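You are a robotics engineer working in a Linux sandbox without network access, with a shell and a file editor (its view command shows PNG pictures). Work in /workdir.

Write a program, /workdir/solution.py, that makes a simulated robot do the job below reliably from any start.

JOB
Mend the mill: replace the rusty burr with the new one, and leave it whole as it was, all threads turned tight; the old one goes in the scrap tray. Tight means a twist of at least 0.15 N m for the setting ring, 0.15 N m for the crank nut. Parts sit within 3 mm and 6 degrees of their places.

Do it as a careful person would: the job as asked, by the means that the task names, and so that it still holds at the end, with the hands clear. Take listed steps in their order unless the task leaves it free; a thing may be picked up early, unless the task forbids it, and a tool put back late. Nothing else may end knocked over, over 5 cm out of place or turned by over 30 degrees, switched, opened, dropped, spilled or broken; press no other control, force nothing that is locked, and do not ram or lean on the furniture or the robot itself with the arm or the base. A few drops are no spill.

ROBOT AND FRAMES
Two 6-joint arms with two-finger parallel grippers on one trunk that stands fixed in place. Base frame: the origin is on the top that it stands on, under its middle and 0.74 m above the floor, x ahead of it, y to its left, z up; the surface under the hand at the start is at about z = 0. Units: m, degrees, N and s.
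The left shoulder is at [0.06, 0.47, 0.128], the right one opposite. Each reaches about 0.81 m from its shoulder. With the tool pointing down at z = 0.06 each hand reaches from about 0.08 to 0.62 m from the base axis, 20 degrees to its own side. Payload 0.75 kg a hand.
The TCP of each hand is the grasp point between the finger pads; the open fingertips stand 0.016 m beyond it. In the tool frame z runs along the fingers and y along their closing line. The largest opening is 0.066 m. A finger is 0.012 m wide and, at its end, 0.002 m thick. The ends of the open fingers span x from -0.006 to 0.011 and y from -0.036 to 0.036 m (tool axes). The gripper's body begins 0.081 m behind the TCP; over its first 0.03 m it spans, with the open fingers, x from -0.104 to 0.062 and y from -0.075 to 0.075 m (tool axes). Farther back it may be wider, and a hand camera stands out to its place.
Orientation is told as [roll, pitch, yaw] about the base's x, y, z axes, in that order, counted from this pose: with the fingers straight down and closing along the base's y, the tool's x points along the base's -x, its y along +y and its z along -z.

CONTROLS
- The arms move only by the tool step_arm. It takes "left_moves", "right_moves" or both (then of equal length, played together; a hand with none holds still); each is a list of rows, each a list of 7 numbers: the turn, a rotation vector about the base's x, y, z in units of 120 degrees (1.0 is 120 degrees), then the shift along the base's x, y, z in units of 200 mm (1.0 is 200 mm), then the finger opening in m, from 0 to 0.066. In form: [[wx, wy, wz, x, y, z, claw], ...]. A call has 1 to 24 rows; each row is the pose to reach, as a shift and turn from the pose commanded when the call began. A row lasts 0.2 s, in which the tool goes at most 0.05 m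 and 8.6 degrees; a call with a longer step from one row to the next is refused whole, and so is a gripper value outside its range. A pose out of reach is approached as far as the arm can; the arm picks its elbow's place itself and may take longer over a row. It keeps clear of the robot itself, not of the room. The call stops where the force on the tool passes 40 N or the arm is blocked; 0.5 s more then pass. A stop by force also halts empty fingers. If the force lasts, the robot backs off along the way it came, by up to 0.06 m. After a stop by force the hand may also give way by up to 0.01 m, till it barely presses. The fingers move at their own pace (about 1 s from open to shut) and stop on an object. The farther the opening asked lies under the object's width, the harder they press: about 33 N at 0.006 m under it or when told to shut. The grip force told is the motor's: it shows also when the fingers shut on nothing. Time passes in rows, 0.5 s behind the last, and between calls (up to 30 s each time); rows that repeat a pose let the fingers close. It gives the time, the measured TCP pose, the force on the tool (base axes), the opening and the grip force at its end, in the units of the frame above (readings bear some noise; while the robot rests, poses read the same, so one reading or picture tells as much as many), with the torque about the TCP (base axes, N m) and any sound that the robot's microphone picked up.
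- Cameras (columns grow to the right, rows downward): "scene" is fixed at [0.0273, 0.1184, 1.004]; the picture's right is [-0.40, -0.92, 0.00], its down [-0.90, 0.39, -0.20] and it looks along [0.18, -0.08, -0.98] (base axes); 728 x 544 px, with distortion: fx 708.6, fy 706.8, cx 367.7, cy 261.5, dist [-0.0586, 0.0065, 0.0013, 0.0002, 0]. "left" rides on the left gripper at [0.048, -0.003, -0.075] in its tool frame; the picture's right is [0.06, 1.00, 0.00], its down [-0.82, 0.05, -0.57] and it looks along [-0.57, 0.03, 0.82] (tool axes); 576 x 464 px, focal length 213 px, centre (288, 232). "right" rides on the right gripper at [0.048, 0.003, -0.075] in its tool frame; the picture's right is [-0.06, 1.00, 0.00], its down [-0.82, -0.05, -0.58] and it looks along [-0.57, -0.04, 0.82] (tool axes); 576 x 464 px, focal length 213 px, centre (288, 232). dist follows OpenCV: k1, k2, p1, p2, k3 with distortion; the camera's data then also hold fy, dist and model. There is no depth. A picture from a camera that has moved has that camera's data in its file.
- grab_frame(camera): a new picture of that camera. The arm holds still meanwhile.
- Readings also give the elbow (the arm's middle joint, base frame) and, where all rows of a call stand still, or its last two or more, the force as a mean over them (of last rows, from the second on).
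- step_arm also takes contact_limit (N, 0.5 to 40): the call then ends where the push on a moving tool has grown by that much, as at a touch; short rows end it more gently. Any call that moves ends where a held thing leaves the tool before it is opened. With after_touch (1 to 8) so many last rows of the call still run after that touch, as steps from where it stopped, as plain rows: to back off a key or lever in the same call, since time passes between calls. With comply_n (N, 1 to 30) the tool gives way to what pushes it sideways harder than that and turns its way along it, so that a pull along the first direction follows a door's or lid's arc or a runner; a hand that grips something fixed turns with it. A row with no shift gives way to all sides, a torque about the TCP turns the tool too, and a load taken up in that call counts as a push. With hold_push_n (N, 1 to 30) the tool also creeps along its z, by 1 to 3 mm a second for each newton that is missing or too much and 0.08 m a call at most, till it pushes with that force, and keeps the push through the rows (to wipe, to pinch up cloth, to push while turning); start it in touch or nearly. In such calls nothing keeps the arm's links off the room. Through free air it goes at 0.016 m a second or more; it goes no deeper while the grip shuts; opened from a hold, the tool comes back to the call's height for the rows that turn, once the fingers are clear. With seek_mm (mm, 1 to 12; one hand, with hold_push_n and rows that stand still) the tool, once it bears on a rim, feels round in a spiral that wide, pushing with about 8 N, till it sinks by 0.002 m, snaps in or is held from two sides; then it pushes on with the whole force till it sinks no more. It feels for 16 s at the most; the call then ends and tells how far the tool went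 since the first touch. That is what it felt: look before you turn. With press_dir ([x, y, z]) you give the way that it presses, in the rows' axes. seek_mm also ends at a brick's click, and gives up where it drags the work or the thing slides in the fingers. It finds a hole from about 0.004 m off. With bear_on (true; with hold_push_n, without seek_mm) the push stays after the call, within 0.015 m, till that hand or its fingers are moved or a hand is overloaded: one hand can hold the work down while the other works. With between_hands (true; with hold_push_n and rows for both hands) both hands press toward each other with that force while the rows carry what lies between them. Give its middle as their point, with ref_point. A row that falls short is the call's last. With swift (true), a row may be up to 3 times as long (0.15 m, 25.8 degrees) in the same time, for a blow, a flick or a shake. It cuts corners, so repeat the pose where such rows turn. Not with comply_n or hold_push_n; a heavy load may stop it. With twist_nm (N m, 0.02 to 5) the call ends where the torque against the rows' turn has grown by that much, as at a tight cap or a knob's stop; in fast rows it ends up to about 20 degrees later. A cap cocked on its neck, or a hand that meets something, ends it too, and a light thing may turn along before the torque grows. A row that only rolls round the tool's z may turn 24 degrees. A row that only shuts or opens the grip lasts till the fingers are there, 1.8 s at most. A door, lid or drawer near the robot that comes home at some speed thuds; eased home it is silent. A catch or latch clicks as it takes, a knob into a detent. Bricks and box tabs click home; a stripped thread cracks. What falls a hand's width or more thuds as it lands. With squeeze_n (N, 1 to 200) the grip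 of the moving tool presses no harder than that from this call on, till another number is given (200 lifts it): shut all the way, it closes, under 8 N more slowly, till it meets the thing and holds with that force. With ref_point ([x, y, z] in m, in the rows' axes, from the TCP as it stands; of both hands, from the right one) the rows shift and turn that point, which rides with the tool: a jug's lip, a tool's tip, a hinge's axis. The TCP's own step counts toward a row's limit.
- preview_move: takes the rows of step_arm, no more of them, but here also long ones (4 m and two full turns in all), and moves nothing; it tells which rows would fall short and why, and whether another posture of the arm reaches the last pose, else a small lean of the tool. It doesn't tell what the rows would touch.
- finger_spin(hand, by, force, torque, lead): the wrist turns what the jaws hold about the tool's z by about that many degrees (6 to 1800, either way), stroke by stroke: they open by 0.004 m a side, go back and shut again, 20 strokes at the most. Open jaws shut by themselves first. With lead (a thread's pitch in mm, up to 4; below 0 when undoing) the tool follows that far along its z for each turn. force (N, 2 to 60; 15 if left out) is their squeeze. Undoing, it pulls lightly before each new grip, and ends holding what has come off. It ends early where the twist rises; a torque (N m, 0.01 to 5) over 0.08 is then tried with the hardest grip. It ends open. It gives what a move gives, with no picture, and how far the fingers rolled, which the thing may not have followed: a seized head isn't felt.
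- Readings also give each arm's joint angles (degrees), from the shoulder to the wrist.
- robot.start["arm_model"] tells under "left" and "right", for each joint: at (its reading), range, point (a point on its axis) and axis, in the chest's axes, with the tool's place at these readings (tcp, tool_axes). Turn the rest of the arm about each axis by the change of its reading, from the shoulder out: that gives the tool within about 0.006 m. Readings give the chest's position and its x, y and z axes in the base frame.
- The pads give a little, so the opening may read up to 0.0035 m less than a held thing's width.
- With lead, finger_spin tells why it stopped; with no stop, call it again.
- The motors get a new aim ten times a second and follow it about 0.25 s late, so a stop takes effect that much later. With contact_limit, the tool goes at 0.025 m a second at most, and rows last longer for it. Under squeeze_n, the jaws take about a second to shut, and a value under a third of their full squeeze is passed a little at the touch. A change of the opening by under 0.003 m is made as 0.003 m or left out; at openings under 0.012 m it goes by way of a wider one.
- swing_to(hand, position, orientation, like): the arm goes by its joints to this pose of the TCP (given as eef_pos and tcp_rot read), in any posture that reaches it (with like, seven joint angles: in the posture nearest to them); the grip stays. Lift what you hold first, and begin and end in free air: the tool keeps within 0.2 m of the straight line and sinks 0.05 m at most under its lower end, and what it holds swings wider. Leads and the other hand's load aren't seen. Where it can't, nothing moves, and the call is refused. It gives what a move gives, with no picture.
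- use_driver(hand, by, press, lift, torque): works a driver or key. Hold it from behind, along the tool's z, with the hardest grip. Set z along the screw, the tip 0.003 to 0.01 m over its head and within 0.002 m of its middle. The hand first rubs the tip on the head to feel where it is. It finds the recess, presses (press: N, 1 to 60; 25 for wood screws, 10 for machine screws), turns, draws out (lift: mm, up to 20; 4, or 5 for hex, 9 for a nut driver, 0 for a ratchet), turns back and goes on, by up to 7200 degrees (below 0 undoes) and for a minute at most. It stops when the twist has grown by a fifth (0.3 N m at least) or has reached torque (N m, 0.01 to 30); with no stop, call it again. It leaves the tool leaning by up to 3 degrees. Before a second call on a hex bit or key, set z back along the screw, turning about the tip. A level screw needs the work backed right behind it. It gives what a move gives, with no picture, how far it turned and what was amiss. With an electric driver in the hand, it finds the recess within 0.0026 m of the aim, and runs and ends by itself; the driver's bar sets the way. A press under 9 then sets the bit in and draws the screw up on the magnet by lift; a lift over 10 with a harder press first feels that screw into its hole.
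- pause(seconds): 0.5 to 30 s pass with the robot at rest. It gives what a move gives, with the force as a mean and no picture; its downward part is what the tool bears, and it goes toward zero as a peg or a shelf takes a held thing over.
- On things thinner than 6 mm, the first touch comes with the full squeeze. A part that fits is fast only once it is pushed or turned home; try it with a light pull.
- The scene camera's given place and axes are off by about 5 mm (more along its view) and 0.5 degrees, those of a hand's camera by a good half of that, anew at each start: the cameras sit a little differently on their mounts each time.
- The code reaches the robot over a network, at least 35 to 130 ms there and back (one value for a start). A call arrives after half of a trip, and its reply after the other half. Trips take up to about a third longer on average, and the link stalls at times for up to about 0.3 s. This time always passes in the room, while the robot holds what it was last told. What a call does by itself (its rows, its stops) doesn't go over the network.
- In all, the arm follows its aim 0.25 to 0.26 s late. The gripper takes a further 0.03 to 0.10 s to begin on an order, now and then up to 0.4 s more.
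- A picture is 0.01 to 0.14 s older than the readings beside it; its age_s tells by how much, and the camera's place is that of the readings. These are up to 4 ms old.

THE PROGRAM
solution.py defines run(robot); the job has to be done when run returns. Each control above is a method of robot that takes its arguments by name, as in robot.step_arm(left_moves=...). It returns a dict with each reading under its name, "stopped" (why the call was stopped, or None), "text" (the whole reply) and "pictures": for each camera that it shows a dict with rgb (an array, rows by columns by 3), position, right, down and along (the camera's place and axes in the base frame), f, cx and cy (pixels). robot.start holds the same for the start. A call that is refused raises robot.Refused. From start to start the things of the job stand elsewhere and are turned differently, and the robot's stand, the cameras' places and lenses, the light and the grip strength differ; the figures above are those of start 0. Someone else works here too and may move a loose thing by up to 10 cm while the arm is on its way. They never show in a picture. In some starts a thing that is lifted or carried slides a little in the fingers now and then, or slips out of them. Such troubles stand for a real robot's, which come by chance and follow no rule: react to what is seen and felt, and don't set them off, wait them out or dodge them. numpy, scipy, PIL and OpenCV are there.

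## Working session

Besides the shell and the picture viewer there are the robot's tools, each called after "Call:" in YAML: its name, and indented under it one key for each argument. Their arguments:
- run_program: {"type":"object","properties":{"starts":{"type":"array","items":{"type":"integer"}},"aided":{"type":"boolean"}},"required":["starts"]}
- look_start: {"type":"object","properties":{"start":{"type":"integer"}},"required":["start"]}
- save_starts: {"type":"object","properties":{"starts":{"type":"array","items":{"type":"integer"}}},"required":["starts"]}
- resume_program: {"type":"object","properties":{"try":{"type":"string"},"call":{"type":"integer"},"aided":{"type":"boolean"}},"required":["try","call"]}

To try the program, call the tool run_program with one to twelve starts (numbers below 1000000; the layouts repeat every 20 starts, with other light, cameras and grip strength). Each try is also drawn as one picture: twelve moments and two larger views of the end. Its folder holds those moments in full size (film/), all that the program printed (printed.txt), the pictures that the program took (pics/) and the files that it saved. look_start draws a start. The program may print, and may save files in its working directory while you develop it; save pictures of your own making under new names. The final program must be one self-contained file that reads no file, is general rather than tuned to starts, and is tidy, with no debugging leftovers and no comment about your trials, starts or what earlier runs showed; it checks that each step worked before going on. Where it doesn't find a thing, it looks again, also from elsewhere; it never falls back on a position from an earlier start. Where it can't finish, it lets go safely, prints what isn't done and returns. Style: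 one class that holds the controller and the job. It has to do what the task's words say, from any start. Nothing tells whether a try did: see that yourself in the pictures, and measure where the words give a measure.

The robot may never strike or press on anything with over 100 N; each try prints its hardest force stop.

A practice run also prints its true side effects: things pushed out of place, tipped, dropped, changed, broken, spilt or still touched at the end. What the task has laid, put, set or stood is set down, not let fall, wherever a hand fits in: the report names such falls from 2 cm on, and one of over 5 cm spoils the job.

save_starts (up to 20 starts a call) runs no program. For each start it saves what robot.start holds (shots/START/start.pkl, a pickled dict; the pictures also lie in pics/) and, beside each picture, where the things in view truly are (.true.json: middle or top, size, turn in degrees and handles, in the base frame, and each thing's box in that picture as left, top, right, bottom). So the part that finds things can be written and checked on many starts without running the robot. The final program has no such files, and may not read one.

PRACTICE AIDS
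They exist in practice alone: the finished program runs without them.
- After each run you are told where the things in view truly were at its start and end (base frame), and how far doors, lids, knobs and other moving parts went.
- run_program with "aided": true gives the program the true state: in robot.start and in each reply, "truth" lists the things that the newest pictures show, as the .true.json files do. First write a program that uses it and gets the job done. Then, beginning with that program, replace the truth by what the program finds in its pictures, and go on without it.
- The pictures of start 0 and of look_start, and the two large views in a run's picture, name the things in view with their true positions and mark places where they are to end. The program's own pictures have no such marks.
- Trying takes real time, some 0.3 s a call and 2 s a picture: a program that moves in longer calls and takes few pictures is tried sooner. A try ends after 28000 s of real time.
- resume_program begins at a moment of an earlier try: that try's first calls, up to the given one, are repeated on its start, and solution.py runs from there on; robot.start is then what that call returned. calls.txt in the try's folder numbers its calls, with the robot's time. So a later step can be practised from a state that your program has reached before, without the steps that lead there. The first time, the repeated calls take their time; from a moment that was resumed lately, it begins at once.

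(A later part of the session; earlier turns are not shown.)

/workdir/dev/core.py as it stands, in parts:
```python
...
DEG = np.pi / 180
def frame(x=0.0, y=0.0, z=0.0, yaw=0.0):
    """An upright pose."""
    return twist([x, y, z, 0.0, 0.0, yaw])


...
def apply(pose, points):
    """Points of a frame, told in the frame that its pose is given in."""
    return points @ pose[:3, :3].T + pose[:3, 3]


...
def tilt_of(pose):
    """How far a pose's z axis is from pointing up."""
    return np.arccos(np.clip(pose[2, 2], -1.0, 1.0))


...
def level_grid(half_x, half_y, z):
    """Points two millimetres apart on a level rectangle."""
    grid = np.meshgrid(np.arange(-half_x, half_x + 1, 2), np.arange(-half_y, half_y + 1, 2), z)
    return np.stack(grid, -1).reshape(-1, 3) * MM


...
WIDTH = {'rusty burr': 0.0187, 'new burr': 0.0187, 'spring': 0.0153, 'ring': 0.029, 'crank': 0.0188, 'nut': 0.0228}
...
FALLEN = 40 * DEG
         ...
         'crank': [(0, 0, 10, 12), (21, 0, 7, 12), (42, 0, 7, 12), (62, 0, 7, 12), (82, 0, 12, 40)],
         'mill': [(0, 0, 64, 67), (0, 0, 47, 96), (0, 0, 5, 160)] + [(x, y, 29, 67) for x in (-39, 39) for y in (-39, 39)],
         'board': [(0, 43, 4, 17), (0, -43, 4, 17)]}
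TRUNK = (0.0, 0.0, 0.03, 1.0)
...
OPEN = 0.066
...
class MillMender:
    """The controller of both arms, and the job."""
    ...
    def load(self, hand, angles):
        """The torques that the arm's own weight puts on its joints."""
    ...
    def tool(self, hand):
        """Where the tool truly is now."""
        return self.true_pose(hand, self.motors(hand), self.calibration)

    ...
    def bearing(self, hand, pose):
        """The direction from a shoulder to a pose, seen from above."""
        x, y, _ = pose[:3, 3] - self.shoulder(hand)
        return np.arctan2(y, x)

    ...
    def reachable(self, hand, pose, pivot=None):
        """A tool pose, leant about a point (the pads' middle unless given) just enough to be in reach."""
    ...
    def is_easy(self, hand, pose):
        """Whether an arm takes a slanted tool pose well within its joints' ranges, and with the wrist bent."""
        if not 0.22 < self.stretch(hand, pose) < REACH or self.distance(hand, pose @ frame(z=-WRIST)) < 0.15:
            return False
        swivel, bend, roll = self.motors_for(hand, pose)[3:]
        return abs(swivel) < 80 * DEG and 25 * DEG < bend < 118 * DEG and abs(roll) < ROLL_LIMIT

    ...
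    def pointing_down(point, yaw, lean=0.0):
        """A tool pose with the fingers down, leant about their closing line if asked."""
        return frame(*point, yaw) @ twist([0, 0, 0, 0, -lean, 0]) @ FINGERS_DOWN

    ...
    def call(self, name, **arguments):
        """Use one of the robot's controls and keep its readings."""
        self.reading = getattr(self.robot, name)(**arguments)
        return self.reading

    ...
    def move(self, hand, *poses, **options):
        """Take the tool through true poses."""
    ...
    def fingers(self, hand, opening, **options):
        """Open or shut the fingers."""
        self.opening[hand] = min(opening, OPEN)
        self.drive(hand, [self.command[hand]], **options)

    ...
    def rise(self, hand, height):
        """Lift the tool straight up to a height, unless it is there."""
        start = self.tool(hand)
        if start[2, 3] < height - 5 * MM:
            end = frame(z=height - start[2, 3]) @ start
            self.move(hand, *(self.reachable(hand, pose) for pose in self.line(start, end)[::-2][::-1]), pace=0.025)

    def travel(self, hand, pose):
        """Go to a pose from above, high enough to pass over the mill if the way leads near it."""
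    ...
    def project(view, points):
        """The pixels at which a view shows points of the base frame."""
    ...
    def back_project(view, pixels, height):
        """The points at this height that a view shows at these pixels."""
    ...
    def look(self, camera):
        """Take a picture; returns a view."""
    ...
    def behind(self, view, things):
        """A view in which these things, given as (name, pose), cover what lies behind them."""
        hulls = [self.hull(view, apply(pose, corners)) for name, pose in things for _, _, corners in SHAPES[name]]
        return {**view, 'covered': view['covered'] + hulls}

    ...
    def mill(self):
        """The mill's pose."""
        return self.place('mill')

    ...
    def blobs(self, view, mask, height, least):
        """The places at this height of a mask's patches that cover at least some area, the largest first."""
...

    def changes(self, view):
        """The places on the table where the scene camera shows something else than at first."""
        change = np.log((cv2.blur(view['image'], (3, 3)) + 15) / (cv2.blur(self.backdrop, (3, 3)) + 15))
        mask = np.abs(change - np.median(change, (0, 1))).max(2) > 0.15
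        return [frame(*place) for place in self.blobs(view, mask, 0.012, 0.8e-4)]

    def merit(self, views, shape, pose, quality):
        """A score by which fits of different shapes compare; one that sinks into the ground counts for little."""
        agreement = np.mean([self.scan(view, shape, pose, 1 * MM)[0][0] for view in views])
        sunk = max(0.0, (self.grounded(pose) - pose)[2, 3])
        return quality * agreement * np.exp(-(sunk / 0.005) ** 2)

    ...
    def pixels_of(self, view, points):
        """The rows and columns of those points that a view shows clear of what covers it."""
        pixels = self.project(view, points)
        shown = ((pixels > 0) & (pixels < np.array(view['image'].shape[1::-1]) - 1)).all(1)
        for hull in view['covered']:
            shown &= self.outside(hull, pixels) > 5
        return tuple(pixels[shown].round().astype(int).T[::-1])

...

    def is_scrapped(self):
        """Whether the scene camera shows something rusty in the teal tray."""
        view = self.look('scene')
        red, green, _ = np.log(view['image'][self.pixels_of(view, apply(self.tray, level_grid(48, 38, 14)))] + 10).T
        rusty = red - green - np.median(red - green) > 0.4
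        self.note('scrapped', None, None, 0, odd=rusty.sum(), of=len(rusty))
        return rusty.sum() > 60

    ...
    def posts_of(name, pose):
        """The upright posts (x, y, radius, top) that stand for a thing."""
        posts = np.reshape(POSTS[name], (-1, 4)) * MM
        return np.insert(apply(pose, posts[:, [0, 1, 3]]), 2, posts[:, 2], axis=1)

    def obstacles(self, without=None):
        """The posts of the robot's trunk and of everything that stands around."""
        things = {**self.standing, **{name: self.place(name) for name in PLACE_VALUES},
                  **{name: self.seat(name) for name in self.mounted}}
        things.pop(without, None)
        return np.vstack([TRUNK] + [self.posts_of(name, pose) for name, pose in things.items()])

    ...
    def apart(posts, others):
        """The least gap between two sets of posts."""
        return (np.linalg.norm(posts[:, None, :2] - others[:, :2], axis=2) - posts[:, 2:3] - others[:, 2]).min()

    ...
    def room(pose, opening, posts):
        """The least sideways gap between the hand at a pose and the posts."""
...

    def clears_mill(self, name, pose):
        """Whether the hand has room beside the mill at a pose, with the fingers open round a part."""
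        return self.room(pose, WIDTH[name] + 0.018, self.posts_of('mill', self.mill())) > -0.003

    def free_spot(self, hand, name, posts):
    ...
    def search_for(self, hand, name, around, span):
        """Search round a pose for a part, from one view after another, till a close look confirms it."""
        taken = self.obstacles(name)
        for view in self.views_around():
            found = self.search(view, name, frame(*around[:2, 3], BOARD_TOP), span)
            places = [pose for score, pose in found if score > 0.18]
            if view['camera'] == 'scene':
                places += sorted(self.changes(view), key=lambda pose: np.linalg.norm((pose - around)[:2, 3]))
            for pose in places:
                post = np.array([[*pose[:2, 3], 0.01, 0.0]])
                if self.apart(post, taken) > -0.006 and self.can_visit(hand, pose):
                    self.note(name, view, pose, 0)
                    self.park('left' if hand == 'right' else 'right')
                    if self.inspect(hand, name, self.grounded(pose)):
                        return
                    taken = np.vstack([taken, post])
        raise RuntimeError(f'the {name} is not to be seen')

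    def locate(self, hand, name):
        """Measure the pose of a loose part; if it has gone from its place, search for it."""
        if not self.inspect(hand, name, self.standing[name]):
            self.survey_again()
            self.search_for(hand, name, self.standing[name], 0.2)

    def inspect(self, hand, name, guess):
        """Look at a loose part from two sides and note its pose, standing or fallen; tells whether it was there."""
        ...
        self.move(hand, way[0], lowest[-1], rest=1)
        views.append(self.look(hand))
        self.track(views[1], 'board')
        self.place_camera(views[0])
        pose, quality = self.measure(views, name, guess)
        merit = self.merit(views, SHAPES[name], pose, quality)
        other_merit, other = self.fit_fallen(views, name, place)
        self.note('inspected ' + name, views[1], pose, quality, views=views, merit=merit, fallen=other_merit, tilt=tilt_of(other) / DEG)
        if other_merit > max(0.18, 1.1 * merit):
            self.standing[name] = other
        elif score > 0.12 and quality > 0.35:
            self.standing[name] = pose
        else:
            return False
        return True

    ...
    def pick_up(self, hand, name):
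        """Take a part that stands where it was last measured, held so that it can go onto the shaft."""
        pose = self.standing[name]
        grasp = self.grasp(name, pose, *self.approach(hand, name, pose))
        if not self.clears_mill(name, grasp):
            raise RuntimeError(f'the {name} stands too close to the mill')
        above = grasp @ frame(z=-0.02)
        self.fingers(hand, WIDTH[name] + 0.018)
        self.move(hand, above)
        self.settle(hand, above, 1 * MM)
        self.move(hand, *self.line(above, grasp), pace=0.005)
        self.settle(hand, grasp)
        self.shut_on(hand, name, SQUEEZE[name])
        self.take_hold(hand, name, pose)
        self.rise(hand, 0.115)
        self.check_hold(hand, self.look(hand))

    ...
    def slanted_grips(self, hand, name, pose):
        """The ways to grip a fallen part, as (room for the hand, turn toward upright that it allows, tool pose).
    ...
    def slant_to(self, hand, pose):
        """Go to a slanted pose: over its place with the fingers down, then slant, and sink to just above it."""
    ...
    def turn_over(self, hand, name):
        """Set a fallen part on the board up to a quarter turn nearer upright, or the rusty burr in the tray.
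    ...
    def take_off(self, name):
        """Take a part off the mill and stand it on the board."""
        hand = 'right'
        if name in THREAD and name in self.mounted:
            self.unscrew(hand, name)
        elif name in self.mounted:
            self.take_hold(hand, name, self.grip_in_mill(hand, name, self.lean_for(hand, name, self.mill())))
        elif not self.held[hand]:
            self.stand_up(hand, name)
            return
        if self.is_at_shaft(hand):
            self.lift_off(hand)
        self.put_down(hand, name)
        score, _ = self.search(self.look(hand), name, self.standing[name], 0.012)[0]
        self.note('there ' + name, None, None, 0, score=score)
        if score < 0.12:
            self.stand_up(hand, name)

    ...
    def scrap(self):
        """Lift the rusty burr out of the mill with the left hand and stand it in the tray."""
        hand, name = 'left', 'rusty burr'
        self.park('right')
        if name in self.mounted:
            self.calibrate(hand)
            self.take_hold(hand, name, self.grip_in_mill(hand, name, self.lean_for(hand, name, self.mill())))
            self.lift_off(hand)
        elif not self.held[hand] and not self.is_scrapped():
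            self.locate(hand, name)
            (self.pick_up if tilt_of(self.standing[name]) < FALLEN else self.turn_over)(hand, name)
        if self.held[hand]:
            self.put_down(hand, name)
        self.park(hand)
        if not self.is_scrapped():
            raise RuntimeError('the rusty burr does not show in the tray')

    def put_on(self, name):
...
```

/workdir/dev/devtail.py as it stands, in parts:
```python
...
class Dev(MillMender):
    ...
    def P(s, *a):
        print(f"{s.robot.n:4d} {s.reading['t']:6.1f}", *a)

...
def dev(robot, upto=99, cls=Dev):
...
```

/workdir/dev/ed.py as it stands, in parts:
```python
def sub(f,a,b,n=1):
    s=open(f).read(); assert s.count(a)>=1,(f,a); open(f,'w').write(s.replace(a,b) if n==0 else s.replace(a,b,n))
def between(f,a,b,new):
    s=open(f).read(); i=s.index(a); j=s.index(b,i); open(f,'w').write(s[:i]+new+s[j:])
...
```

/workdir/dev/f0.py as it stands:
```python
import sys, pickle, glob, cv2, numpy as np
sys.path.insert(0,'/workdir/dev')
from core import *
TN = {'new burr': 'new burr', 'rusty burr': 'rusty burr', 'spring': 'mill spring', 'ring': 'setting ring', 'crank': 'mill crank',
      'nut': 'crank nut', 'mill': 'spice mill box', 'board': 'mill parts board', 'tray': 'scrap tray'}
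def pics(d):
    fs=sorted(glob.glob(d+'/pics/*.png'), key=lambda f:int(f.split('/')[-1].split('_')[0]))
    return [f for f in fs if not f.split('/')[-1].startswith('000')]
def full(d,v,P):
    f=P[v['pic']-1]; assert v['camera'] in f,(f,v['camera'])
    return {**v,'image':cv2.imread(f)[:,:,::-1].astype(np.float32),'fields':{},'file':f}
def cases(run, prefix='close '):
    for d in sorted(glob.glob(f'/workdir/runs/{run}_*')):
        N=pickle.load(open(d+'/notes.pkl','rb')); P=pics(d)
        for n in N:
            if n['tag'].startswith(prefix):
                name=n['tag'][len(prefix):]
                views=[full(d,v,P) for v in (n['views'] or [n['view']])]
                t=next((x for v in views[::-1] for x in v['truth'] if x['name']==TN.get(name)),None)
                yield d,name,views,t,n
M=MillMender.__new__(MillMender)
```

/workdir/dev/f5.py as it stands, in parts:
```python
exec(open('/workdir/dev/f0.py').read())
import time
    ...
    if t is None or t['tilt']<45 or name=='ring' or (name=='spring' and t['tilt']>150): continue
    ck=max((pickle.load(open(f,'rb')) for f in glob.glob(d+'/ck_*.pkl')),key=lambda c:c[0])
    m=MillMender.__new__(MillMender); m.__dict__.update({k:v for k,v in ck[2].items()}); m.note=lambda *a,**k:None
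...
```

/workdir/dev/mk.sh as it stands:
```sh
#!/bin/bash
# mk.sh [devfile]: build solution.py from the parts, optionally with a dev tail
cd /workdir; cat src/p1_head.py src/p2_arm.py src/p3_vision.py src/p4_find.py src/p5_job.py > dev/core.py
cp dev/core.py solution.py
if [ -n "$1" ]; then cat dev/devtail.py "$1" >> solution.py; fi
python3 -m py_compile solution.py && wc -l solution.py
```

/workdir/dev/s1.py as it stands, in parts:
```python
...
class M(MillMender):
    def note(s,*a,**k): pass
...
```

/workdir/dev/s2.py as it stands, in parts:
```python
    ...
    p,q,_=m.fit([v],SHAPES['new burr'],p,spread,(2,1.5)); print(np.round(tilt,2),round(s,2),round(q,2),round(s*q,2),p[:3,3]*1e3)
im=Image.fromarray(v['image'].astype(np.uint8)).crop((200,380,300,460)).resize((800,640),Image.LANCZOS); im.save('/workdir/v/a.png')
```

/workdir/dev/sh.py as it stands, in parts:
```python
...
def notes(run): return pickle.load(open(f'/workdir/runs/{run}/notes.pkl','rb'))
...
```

```bash
cd /workdir; for s in 106; do echo "=== $s"; grep -E "=====|DROP|Trouble|turn over|gripped|landed|inspected|!!|tight|Error" runs/049_start$s/log.txt | awk '/===== 5/{p=1} p' | grep -v "practice drop" | sed -E 's/ y-?[0-9.]+ t[0-9.]+ err \[[^]]*\]//; s/grasp \[[^]]*\] end.*//; s/tool-mill \[[^]]*\]//; s/ +/ /g' | cut -c1-150 | head -48; done
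cat > dev/f7.py <<'EOF'
exec(open('/workdir/dev/f0.py').read())
ims=[]
for s in (205,109,106):
    d=f'/workdir/runs/049_start{s}'
    N=pickle.load(open(d+'/notes.pkl','rb')); P=pics(d)
    ck=max((pickle.load(open(f,'rb')) for f in glob.glob(d+'/ck_*.pkl')),key=lambda c:c[0])
    m=MillMender.__new__(MillMender); m.__dict__.update(ck[2]); m.note=lambda *a,**k:None
    n=[n for n in N if n['view']['camera']=='scene'][-1]
    v=full(d,n['view'],P); im=v['image'][:,:,::-1].astype(np.uint8).copy()
    for b in m.changes(v):
        p=m.project(v,b[None,:3,3])[0]; cv2.circle(im,tuple(int(x) for x in p),12,(0,0,255),1)
        print(s,(b[:2,3]*1e3).round(), 'apart %.0f'%(1e3*m.apart(np.array([[*b[:2,3],0.01,0]]),m.obstacles('new burr' if s!=106 else 'crank'))))
    ims.append(cv2.resize(im[60:460,150:700],None,fx=1.2,fy=1.2))
cv2.imwrite('/workdir/v/a.png',np.hstack(ims))
EOF
python3 dev/f7.py
```

```text
=== 106
 431 549.4 ===== 5 scrap the rusty burr
 483 627.3 DROP rusty burr tilted [0.358, 0.124] [([0.389, 0.096, 0.021], 0)]
 498 651.4 inspected rusty burr l q0.16 at [ 358.9 138.5 0.4] rel [-32.6 40.0 0.4] T0 merit 0.03 fallen 0.07 tilt 95.95
 514 678.8 inspected rusty burr l q0.63 at [ 389.0 98.7 0.8] rel [-2.5 0.3 0.8] T0 merit 0.46 fallen 0.09 tilt 100.74
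 543 712.1 ===== 6 put on the new burr
 549 723.6 inspected new burr r q0.75 at [ 202.9 -252.2 9.2] rel [-0.7 0.3 1.2] T0 merit 0.48 fallen 0.08 tilt 102.52
 568 755.1 DROP new burr tilted [0.098, -0.213] [([0.056, -0.191, 0.021], 0)]
 580 775.6 inspected new burr r q0.05 at [ 87.3 -211.1 -0.9] rel [ 28.6 -22.6 -0.9] T0 merit 0.0 fallen 0.02 tilt 101.73
 595 800.8 inspected new burr r q0.79 at [ 58.2 -187.0 0.8] rel [-0.5 1.4 0.8] T0 merit 0.52 fallen 0.1 tilt 100.59
 639 847.9 ===== 7 put on the spring
 646 861.2 inspected spring r q0.77 at [ 237.8 -372.2 9.0] rel [-0.6 0.7 1.0] T0 merit 0.41 fallen 0.21 tilt 92.65
 !! 663 step_arm None ["right joints allow a turn about the tool's z of: [90.0, -260.0]", 'heard: thud']
 667 895.8 DROP spring tilted [0.341, -0.172] [([0.341, -0.172, 0.008], 0)]
 680 916.8 inspected spring r q0.66 at [ 342.4 -170.1 1.0] rel [-1.0 -0.1 1.0] T0 merit 0.29 fallen 0.2 tilt 87.83
 714 956.6 ===== 8 put on the ring
 722 971.8 inspected ring r q0.84 at [ 316.7 -222.3 9.2] rel [-0.6 0.2 1.2] T0 merit 0.62 fallen 0.0 tilt 0.0
 753 1004.9 ===== 9 screw the ring tight
The ring is tight, at a twist of 0.46 N m as felt.
 862 1141.9 ===== 10 put on the crank
 869 1156.3 inspected crank r q0.78 at [ 234.3 -331.8 8.6] ey-0.3 T0 merit 0.6 fallen 0.11 tilt 73.6
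 !! 880 step_arm None ["right joints allow a turn about the tool's z of: [220.0, -130.0]", 'heard: thud']
 884 1180.4 DROP crank natural [0.231, -0.236] [([0.237, -0.162, 0.051], 60)]
 896 1199.8 inspected crank r q0.16 at [ 242.8 -246.6 7.5] ey-173.6 T60 merit 0.02 fallen 0.09 tilt 74.45
 911 1257.5 inspected crank r q0.00 at [ 195.7 -254.8 8.0] ey87.0 T60 merit 0.0 fallen 0.05 tilt 82.96
 919 1277.7 inspected crank r q0.10 at [ 244.9 -163.7 0.2] ey88.2 T60 merit 0.01 fallen 0.09 tilt 80.81
 933 1346.9 inspected crank r q0.20 at [ 155.8 -275.3 -0.1] ey-10.1 T60 merit 0.05 fallen 0.07 tilt 90.77
 942 1367.4 inspected crank r q0.08 at [ 85.8 -289.6 0.3] ey50.1 T60 merit 0.0 fallen 0.05 tilt 79.26
 954 1414.3 inspected crank r q0.30 at [ 244.0 -200.3 7.6] ey173.6 T60 merit 0.09 fallen 0.07 tilt 74.44
 966 1441.7 inspected crank r q0.33 at [ 436.5 -208.5 -0.6] ey174.5 T60 merit 0.09 fallen 0.07 tilt 77.35
 981 1487.5 inspected crank r q0.19 at [ 357.0 -184.5 -0.4] ey-9.4 T60 merit 0.03 fallen 0.07 tilt 80.71
 989 1501.8 inspected crank r q0.25 at [ 338.5 -343.0 0.7] ey169.9 T60 merit 0.07 fallen 0.04 tilt 81.97
 998 1518.0 inspected crank r q0.15 at [ 341.9 -186.6 0.4] ey1.7 T60 merit 0.02 fallen 0.09 tilt 79.66
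1006 1533.0 inspected crank r q0.03 at [ 395.1 -309.3 -0.5] ey-142.8 T60 merit 0.0 fallen 0.07 tilt 81.4
1014 1549.0 inspected crank r q0.05 at [ 384.4 -203.2 0.0] ey-37.5 T60 merit 0.0 fallen 0.07 tilt 79.34
Trouble: the crank is not to be seen
1026 1572.7 inspected crank r q0.13 at [ 241.2 -244.2 7.8] ey-173.8 T60 merit 0.02 fallen 0.08 tilt 80.09
1041 1629.8 inspected crank r q0.00 at [ 192.7 -255.2 8.0] ey87.0 T60 merit 0.0 fallen 0.05 tilt 87.5
1049 1649.6 inspected crank r q0.10 at [ 229.5 -153.9 -0.9] ey86.1 T60 merit 0.01 fallen 0.12 tilt 79.8
1060 1692.4 inspected crank r q0.09 at [ 129.7 -338.9 -0.4] ey12.0 T60 merit 0.0 fallen 0.08 tilt 75.87
1071 1732.0 inspected crank r q0.07 at [ 124.0 -273.9 0.4] ey19.3 T60 merit 0.01 fallen 0.05 tilt 78.48
1079 1748.9 inspected crank r q0.29 at [ 150.1 -297.6 -1.4] ey-10.2 T60 merit 0.05 fallen 0.05 tilt 76.27
1088 1768.8 inspected crank r q0.07 at [ 89.7 -256.0 -0.1] ey50.6 T60 merit 0.01 fallen 0.06 tilt 80.02
1100 1810.7 inspected crank r q0.29 at [ 243.0 -192.4 8.4] ey172.5 T60 merit 0.08 fallen 0.08 tilt 64.42
1112 1837.4 inspected crank r q0.30 at [ 437.8 -251.2 -0.1] ey176.5 T60 merit 0.07 fallen 0.07 tilt 80.66
1120 1855.8 inspected crank r q0.21 at [157.2 -66.6 -0.1] ey141.4 T60 merit 0.02 fallen 0.11 tilt 70.47
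1128 1873.3 inspected crank r q0.34 at [ 436.8 -255.1 -3.6] ey176.5 T60 merit 0.05 fallen 0.07 tilt 85.87
1139 1907.3 inspected crank r q0.36 at [ 437.1 -425.0 -1.7] ey177.2 T60 merit 0.08 fallen 0.08 tilt 79.51
Trouble: the crank is not between the fingers
205 [299.  35.] apart -22
205 [ 314. -368.] apart -13
205 [293. 215.] apart 40
205 [ 301. -274.] apart 37
205 [ 388. -351.] apart -16
205 [ 323. -205.] apart -20
205 [273.  73.] apart -22
205 [ 214. -256.] apart -13
205 [339. 149.] apart 27
205 [361. 203.] apart -24
205 [353. 217.] apart -10
205 [345. 178.] apart -1
109 [ 397. -294.] apart 2
109 [280.  40.] apart -3
109 [324. 192.] apart 21
109 [ 389. -190.] apart 31
109 [ 447. -166.] apart -18
109 [369. 198.] apart 56
109 [ 324. -161.] apart -13
109 [303. 117.] apart 5
109 [292. 131.] apart -7
106 [299. -59.] apart -23
106 [ 241. -162.] apart 19
106 [290. 124.] apart -21
106 [ 202. -257.] apart 18
106 [ 298. -384.] apart -18
106 [235. -42.] apart -66
106 [273. -39.] apart -39
106 [335. 123.] apart 12
```

View /workdir/v/a.png

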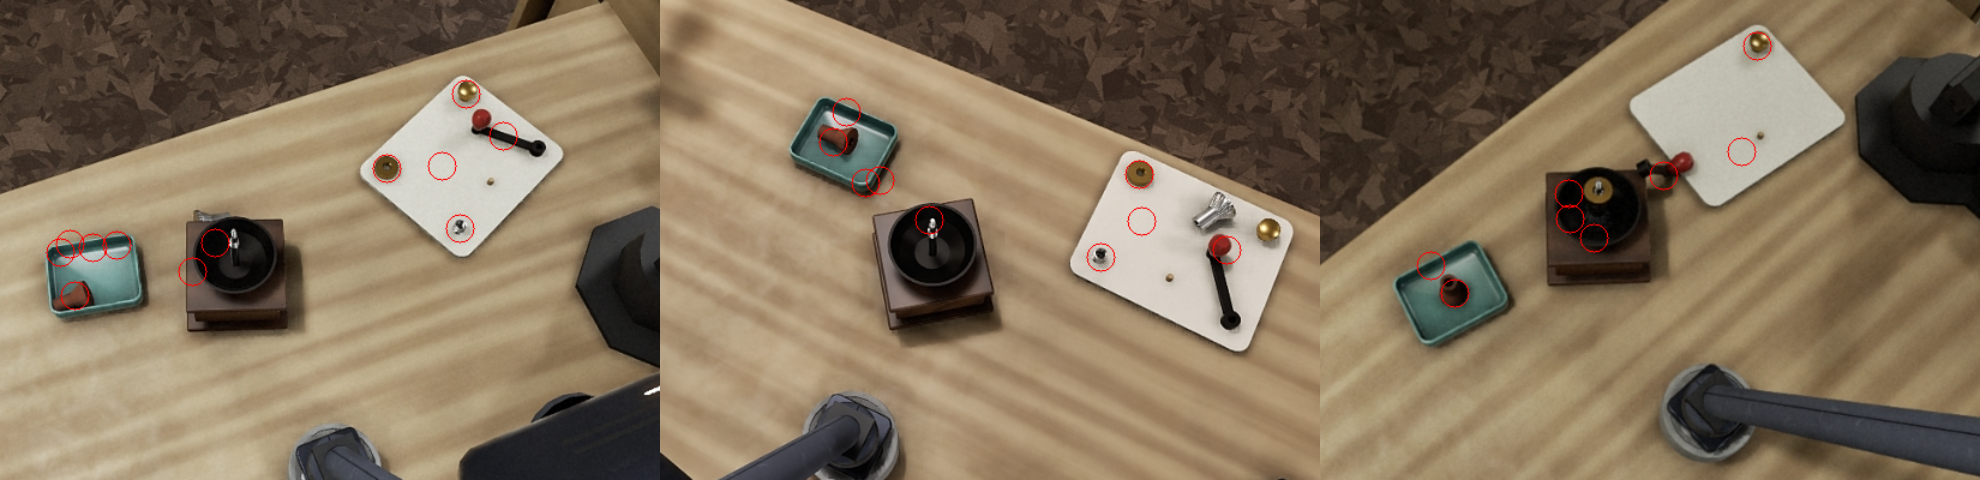

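```bash
cd /workdir; for d in runs/0[2-4]*; do f=$d/log.txt; [ -f $f ] || f=$d/printed.txt; [ -f $f ] || continue; awk -v d=${d#runs/} '/=====/{s=$0; sub(/.*===== /,"",s)} /^Trouble.*(left the tool|slipped)/{t=$0; sub(/; the commanded.*/,"",t); sub(/.*stopped: /,"",t); p=prev; gsub(/ +/," ",p); print d" | "s" | "t" | "substr(p,1,90)} !/!!|Trouble/{prev=$0}' $f; done | cut -c1-230; ls -d runs/0[2-4]* | wc -l
```

```text
034_start41 | 1 take off the nut | stopped in row 1 (right hand): the held thing left the tool |  160 212.3 held nut r q0.88 at [268.9 -29.8 168.6] y-133.7 t0.4 err [ 4.9 0.2 0.6] rel [-0
034_start45 | 2 take off the crank | stopped in row 5 (right hand): the held thing left the tool |  186 249.8 bare odd 0 of 449
034_start45 | 10 put on the crank | stopped in row 5 (right hand): the held thing left the tool |  795 947.2 settle 3 [ 1.2 0.4 0.2] -> [ 0.1 0.4 -0.4] rot 0.1
034_start90 | 3 take off the ring | stopped in row 5 (right hand): the held thing left the tool |  321 401.5 turn tool-mill [ 11.2 -7.0 150.7] roll 24 F [-2.9, -8.7, -4.0] Tz -0.09 w 0.026
035_start50 | 3 take off the ring | stopped in row 2 (right hand): the held thing left the tool |  230 320.7 turn tool-mill [-11.4 9.6 144.6] roll -86 F [-3.8, -1.2, 7.0] Tz -0.08 w 0.0142
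036_start90 | 1 take off the nut | stopped in row 3 (right hand): the held thing left the tool |  89 109.1 turn roll -76 q0.87 mill(r,t,z) [ 0.8 -0.4 -0.3] lean [ 0.2 -0.0] yaw -0.1 tool 
036_start90 | 1 take off the nut | stopped in row 3 (right hand): the held thing left the tool |  156 182.2 turn roll -76 q0.90 mill(r,t,z) [ 0.9 -0.7 0.2] lean [ 0.2 0.1] yaw 0.0 tool [ 
038_start90 | 1 take off the nut | stopped in row 3 (right hand): the held thing left the tool |  105 133.2 settle 7 [-0.2 0.5 2.2] -> [-0.2 0.2 -1.2] rot 0.2
038_start90 | 1 take off the nut | stopped in row 3 (right hand): the held thing left the tool |  191 233.2 settle 6 [-1.5 1.1 3.3] -> [ 0.3 0.1 -1.4] rot 0.1
038_start90 | 1 take off the nut | stopped in row 3 (right hand): the held thing left the tool |  283 340.9 settle 8 [-1.3 -0.1 4.1] -> [ 0.1 0.9 2.1] rot 0.4
038_start90 | 1 take off the nut | stopped in row 3 (right hand): the held thing left the tool |  388 459.4 settle 2 [-1.0 0.6 9.2] -> [ 0.2 -0.1 0.1] rot 0.2
038_start90 | 1 take off the nut | stopped in row 4 (right hand): the held thing left the tool |  444 528.2 settle 3 [-0.9 -0.9 -1.2] -> [-0.2 -0.0 0.8] rot 0.1
039_start102 | 1 take off the nut | stopped in row 8 (right hand): the held thing left the tool |  172 228.6 held nut r q0.89 at [ 335.7 4.2 166.5] y-141.1 t1.7 err [-2.3 4.2 1.5] rel [-0.
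039_start102 | 3 take off the ring | stopped in row 1 (right hand): the held thing left the tool |  311 410.9 turn tool-mill [ 0.5 -1.3 151.1] roll 52 F [0.8, 1.4, 0.9] Tz -0.02 w 0.029 g 9
039_start110 | 6 put on the new burr | stopped in row 4 (right hand): the held thing left the tool |  553 726.6 settle 4 [ 1.1 1.2 1.6] -> [ 0.2 0.1 0.3] rot 0.0
039_start110 | 12 screw the nut tight | stopped in row 2 (right hand): the held thing left the tool | 1188 1554.5 turn tool-mill [ -8.9 -2.4 168.3] roll -36 F [-10.5, -11.7, 3.7] Tz 0.06 w 0.0
039_start130 | 3 take off the ring | stopped in row 1 (right hand): the held thing left the tool |  322 427.0 settle 8 [ 1.1 0.6 2.5] -> [ 0.9 0.7 3.7] rot 0.5
044_start110 | 1 take off the nut | stopped in row 7 (right hand): the held thing left the tool |  165 239.1 held nut r q0.82 at [378.7 -8.1 168.3] y-148.2 t2.5 err [ 6.7 -1.1 1.3] rel [-0
046_start103 | 8 put on the ring | stopped in row 1 (right hand): the held thing left the tool |  609 765.9 held ring r q0.23 at [ 328.4 -163.2 95.9] y48.8 t0.0 err [ 3.4 2.8 87.9] rel [ 
046_start112 | 1 take off the nut | stopped in row 3 (right hand): the held thing left the tool |  192 250.2 held nut r q0.84 at [172.1 -12.0 170.4] y-144.1 t0.4 err [-1.9 1.0 0.4] rel [ 0
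046_start124 | 9 screw the ring tight | stopped in row 4 (right hand): the held thing left the tool |  649 777.1 turn tool-mill [ -9.8 0.1 137.2] roll -38 F [-0.6, 0.5, -0.7] Tz 0.0 w 0.0276 g
047_start205 |  | stopped in row 8 (right hand): the held thing left the tool | 
047_start208 |  | stopped in row 4 (right hand): the held thing left the tool | 
047_start208 |  | stopped in row 3 (right hand): the held thing left the tool | 
047_start210 |  | stopped in row 5 (right hand): the held thing left the tool | The ring is tight, at a twist of 0.46 N m as felt.
048_start106 | 4 take off the spring | stopped in row 16 (right hand): the held thing left the tool |  396 507.4 held spring r q0.74 at [238.9 -49.8 168.0] y67.4 t0.9 err [ 2.9 4.2 -0.0] rel [
048_start109 | 3 take off the ring | stopped in row 3 (right hand): the held thing left the tool |  368 449.0 held ring r q0.53 at [ 219.5 9.8 169.4] y76.7 t0.4 err [ 7.5 3.8 0.4] rel [ 0.3
049_start109 | 5 scrap the rusty burr | stopped in row 1 (left hand): the held thing left the tool |  450 548.6 slide at [ 215.6 10.3 127.9] y-71.3 t0.4 tool-mill [ -1.1 0.4 171.9] roll 3 F [
049_start205 | 5 scrap the rusty burr | stopped in row 8 (left hand): the held thing left the tool |  486 591.6 held rusty burr l q0.80 at [ 256.2 22.1 170.0] y-66.3 t0.3 err [ 4.2 2.1 -0.0] 
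049_start210 | 10 put on the crank | stopped in row 5 (right hand): the held thing left the tool | 1082 1392.0 held crank r q0.65 at [ 294.9 -357.2 94.0] y26.0 t0.8 err [ 3.9 -1.4 -1.0] ey1
128
```

```bash
cd /workdir; for r in 034_start41 034_start45 039_start102 039_start110 044_start110 046_start103 046_start112 048_start106 048_start109; do echo "== $r"; grep -E "Trouble|inspected|=====|FAILED|Error" runs/$r/log.txt | grep -A3 -m1 "left the tool" | sed -E 's/ +/ /g' | cut -c1-170; grep -m1 " mill r " runs/$r/log.txt | sed -E 's/ +/ /g'| cut -c1-70; done
```

```text
== 034_start41
Trouble: the right arm stopped: stopped in row 1 (right hand): the held thing left the tool; the commanded pose is now the measured one
 203 262.1 ===== 2 take off the crank
 235 296.0 ===== 3 take off the ring
 317 398.7 ===== 4 take off the spring
 6 8.8 mill r q0.93 at [266.3 -35.8 -1.2] y71.7 t0.4 err [ 1.3 -5.8 -1
== 034_start45
Trouble: the right arm stopped: stopped in row 5 (right hand): the held thing left the tool; the commanded pose is now the measured one
 198 270.9 inspected crank r q0.74 at [ 286.1 -406.7 8.0] y47.6 t0.0 err [ 1.8 6.1 -0.0] ey0.6 T0
 199 271.9 ===== 3 take off the ring
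 287 382.1 ===== 4 take off the spring
 6 9.5 mill r q0.89 at [270.2 8.2 -7.4] y69.0 t4.6 err [ 18.2 -11.8 -7
== 039_start102
Trouble: the right arm stopped: stopped in row 8 (right hand): the held thing left the tool; the commanded pose is now the measured one
 186 258.1 inspected nut r q0.83 at [ 345.2 -357.0 9.0] y21.7 t0.0 err [-0.8 3.0 1.0] rel [ 1.3 -0.7 1.0] T0
 187 259.0 ===== 2 take off the crank
 224 300.0 ===== 3 take off the ring
 6 9.1 mill r q0.88 at [349.6 1.3 -7.1] y111.0 t2.1 err [ 9.6 0.3 -7.1
== 039_start110
Trouble: the right arm stopped: stopped in row 4 (right hand): the held thing left the tool; the commanded pose is now the measured one
 566 749.7 inspected new burr r q0.74 at [ 326.3 -186.0 8.8] y45.9 t0.0 err [ 3.3 0.0 0.8] rel [ 0.0 0.7 0.8] T0
 609 796.1 ===== 7 put on the spring
 616 811.0 inspected spring r q0.62 at [ 384.7 -232.2 7.9] y66.0 t0.0 err [ 3.7 -0.2 -0.1] rel [ 0.3 0.9 -0.1] T0
 6 9.8 mill r q0.93 at [368.5 -14.8 5.6] y114.2 t0.7 err [-4.5 -8.8 5.
== 044_start110
Trouble: the right arm stopped: stopped in row 7 (right hand): the held thing left the tool; the commanded pose is now the measured one
 179 269.4 inspected nut r q0.83 at [ 413.9 -383.8 9.4] y14.1 t0.0 err [ 5.9 -2.8 1.4] rel [-1.3 -0.8 1.4] T0
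 180 270.5 ===== 2 take off the crank
 35 60.3 mill r q0.86 at [379.5 -8.8 0.4] y110.0 t0.1 err [ 6.5 -2.8 0
== 046_start103
Trouble: the right arm stopped: stopped in row 1 (right hand): the held thing left the tool; the commanded pose is now the measured one
 622 786.8 inspected ring r q0.84 at [ 328.3 -164.5 9.2] y49.0 t0.0 err [ 3.3 1.5 1.2] rel [ 0.3 1.1 1.2] T0
 654 820.5 ===== 9 screw the ring tight
 755 943.7 ===== 10 put on the crank
 6 9.3 mill r q0.92 at [229.5 -10.4 -3.9] y120.4 t1.2 err [ 5.5 -5.4 -
== 046_start112
Trouble: the right arm stopped: stopped in row 3 (right hand): the held thing left the tool; the commanded pose is now the measured one
 240 306.1 ===== 2 take off the crank
 277 347.0 ===== 3 take off the ring
 404 492.5 ===== 4 take off the spring
 6 9.2 mill r q0.90 at [172.6 -10.7 1.5] y125.3 t0.2 err [-1.4 2.3 1.5
== 048_start106
Trouble: the right arm stopped: stopped in row 16 (right hand): the held thing left the tool; the commanded pose is now the measured one
 411 533.7 inspected spring r q0.69 at [ 239.3 -371.4 8.4] y88.4 t0.0 err [ 2.3 3.6 0.4] rel [ 0.7 0.2 0.4] T0
 421 550.5 inspected nut r q0.80 at [ 297.3 -379.2 10.3] y20.6 t0.0 err [ 2.3 2.8 2.3] rel [ 0.6 -0.5 2.3] T0
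 456 607.5 inspected spring r q0.61 at [ 240.3 -372.8 9.0] y88.3 t6.2 err [ 3.3 2.2 1.0] rel [ 1.8 -1.1 1.0] T0
 6 8.7 mill r q0.91 at [252.3 -59.6 0.4] y50.0 t3.4 err [16.3 -6.6 0.4
== 048_start109
Trouble: the right arm stopped: stopped in row 3 (right hand): the held thing left the tool; the commanded pose is now the measured one
 418 505.2 ===== 4 take off the spring
 471 568.1 inspected nut r q0.79 at [ 427.3 -323.6 10.1] y21.5 t0.0 err [ 5.3 1.4 2.1] rel [-0.9 -0.8 2.1] T0
 511 624.5 inspected spring r q0.70 at [ 437.8 -162.9 7.8] y39.1 t0.0 err [ 6.8 2.1 -0.2] rel [ 0.6 -0.4 -0.2] T0
 6 9.1 mill r q0.87 at [238.1 -2.2 -8.4] y36.2 t5.0 err [25.1 -9.2 -8.
```

```bash
cd /workdir; cat > /tmp/e.py <<'EOF'
exec(open('/workdir/dev/ed.py').read())
between(f,'    def changes(','    def merit(','''    def changes(self, view, name):
        """Where a lost part may lie: the places at which the scene camera shows something new and not known."""
        change = np.log((cv2.blur(view['image'], (3, 3)) + 15) / (cv2.blur(self.backdrop, (3, 3)) + 15))
        mask = (np.abs(change - np.median(change, (0, 1))).max(2) > 0.15).astype(np.uint8)
        known = [('mill', self.mill())] + [thing for thing in self.standing.items() if thing[0] != name]
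        for _, corners, _ in self.behind(view, known)['covered']:
            cv2.fillConvexPoly(mask, corners.round().astype(np.int32), 0)
            cv2.polylines(mask, [corners.round().astype(np.int32)], True, 0, 5)
        return [frame(*place) for place in self.blobs(view, mask, 0.012, 0.8e-4)]

''')
sub(j,'self.changes(view)','self.changes(view, name)')
sub(j,'''        if other_merit > max(0.18, 1.1 * merit):
            self.standing[name] = other
        elif score > 0.12 and quality > 0.35:
''','''        upright = score > 0.12 and quality > 0.35 and merit > 0.1
        if other_merit > max(1.05 * merit, 0.0 if upright else 0.18):
            self.standing[name] = other
        elif upright:
''')
s=open(f).read(); i=s.index('    def is_scrapped(')
open(f,'w').write(s[:i]+'''    def rust_in_tray(self):
        """The place where the scene camera shows something rusty in the teal tray, or None."""
        view = self.look('scene')
        rows, columns = self.pixels_of(view, apply(self.tray, level_grid(48, 38, 14)))
        red, green, _ = np.log(view['image'][rows, columns] + 10).T
        rusty = red - green - np.median(red - green) > 0.4
        self.note('scrapped', None, None, 0, odd=rusty.sum(), of=len(rusty))
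        if rusty.sum() <= 60:
            return None
        return frame(*self.back_project(view, [columns[rusty].mean(), rows[rusty].mean()], 0.02)[0])
''')
sub(j,'''        elif not self.held[hand] and not self.is_scrapped():
            self.locate(hand, name)
            (self.pick_up if tilt_of(self.standing[name]) < FALLEN else self.turn_over)(hand, name)
''','''        elif not self.held[hand]:
            self.regain(hand, name)
''')
sub(j,'''        if not self.is_scrapped():
            raise RuntimeError('the rusty burr does not show in the tray')
''','''        if self.rust_in_tray() is None:
            raise RuntimeError('the rusty burr does not show in the tray')

    def regain(self, hand, name):
        """Take up the rusty burr after a mishap, to set it down properly; in the tray it stays if it is hard to get."""
        place = self.rust_in_tray()
        if place is None:
            self.locate(hand, name)
        elif not self.inspect(hand, name, place):
            return
        if tilt_of(self.standing[name]) < FALLEN:
            self.pick_up(hand, name)
        elif place is None or any(self.slanted_grips(hand, name, self.standing[name])):
            self.turn_over(hand, name)
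''')
sub(j,'''    def clears_mill(self, name, pose):
        """Whether the hand has room beside the mill at a pose, with the fingers open round a part."""
        return self.room(pose, WIDTH[name] + 0.018, self.posts_of('mill', self.mill())) > -0.003
''','''    def fits_in(self, name, pose):
        """Whether the hand at a pose, open round a part, keeps off the mill and the tray's rim."""
        posts = np.vstack([self.posts_of('mill', self.mill()), self.posts_of('tray', self.tray)])
        return self.room(pose, WIDTH[name] + 0.018, posts) > -0.002
''')
sub(j,'self.clears_mill(name, grasp)','self.fits_in(name, grasp)',0)
sub(j,"stands too close to the mill","stands too close to the mill or the tray")
sub(h,'''         'mill': [(0, 0, 64, 67), (0, 0, 47, 96), (0, 0, 5, 160)] + [(x, y, 29, 67) for x in (-39, 39) for y in (-39, 39)],
''','''         'mill': [(0, 0, 64, 67), (0, 0, 47, 96), (0, 0, 5, 160),
                  *((x, y, 29, 67) for x in (-39, 39) for y in (-39, 39))],
         'tray': [(x, y, 7, 24) for x in range(-54, 55, 9) for y in range(-45, 46, 9) if abs(x) == 54 or abs(y) == 45],
''')
EOF
python3 /tmp/e.py; grep -n "fits_in\|clears_mill\|is_scrapped" src/*.py; dev/mk.sh dev/t4.py; sed -i 's/m.changes(v)/m.changes(v,"new burr" if s!=106 else "crank")/' dev/f7.py; python3 dev/f7.py; cat dev/ed.py
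```

```text
src/p5_job.py:43:    def fits_in(self, name, pose):
src/p5_job.py:306:        if not self.fits_in(name, grasp):
src/p5_job.py:371:            if self.is_easy(hand, grasp) and self.fits_in(name, grasp):
1893 solution.py
205 [293. 215.] apart 40
205 [ 301. -274.] apart 37
205 [336.  96.] apart 20
205 [ 309. -355.] apart 0
205 [ 378. -345.] apart -4
205 [339. 149.] apart 27
109 [ 431. -269.] apart 17
109 [325. 197.] apart 26
109 [341.  81.] apart 52
109 [ 389. -190.] apart 31
109 [369. 198.] apart 56
109 [ 380. -301.] apart 3
109 [ 457. -336.] apart 8
109 [ 431. -347.] apart -0
109 [303. 117.] apart 5
106 [ 237. -168.] apart 25
106 [ 202. -257.] apart 18
106 [348. -24.] apart 18
106 [283. 140.] apart -4
106 [335. 123.] apart 12
106 [ 294. -359.] apart -1
def sub(f,a,b,n=1):
    s=open(f).read(); assert s.count(a)>=1,(f,a); open(f,'w').write(s.replace(a,b) if n==0 else s.replace(a,b,n))
def between(f,a,b,new):
    s=open(f).read(); i=s.index(a); j=s.index(b,i); open(f,'w').write(s[:i]+new+s[j:])
h,a,v,f,j=['/workdir/src/'+x for x in('p1_head.py','p2_arm.py','p3_vision.py','p4_find.py','p5_job.py')]
```

```bash
cd /workdir; cat > dev/t5.py <<'EOF'


class Drop(Dev):
    """Practice only: lets the burrs go once on their way, to exercise the recovery."""
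    def drop(s, hand, name):
        done = s.__dict__.setdefault('dropped', set())
        if name in done: return
        done.add(name)
        rng = np.random.default_rng(int(s.calibration[30] * 1e5) % 1000 + len(done))
        if name == 'rusty burr':
            p = s.tray[:2, 3] + rng.normal(0, 0.008, 2); yaw = s.bearing(hand, s.tray)
            s.travel(hand, s.pointing_down((*p, rng.uniform(0.12, 0.2)), yaw, rng.choice([0, 25]) * DEG))
        else:
            base, posts = s.tool(hand)[:2, 3], s.obstacles()
            for _ in range(3000):
                p = base + rng.normal(0, 0.06, 2); yaw = rng.uniform(0, 7)
                goal = s.pointing_down((*p, 0.07), yaw, 65 * DEG)
                if p[0] < s.place('board')[0, 3] + 0.03 and np.linalg.norm(p - s.mill()[:2, 3]) > 0.18 and s.apart(np.array([[*p, 0.01, 0]]), posts[posts[:, 3] > 0.02]) > 0.04 and s.room(goal, OPEN, posts) > 0.01 and s.is_easy(hand, goal): break
            s.slant_to(hand, goal @ np.eye(4))
        s.fingers(hand, OPEN); s.call('pause', seconds=2)
        s.rise(hand, 0.2); s.move(hand, s.reachable(hand, s.pointing_down((*p, 0.22), yaw)))
        s.fingers(hand, 0.0)
        v = s.look('scene')
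        s.P('DROP', name, np.round(p, 3).tolist(), [(x['centre'], x['tilt']) for x in v['truth'] if x['name'] == TN[name]])
        raise RuntimeError('practice drop')

    def slip_on(s, hand, name):
        s.drop(hand, name)
        Dev.slip_on(s, hand, name)

    def over_tray(s, hand):
        s.drop(hand, 'rusty burr')
        return Dev.over_tray(s, hand)


def run(robot):
    dev(robot, 7, Drop)
EOF
dev/mk.sh dev/t5.py
```

```text
1884 solution.py
```

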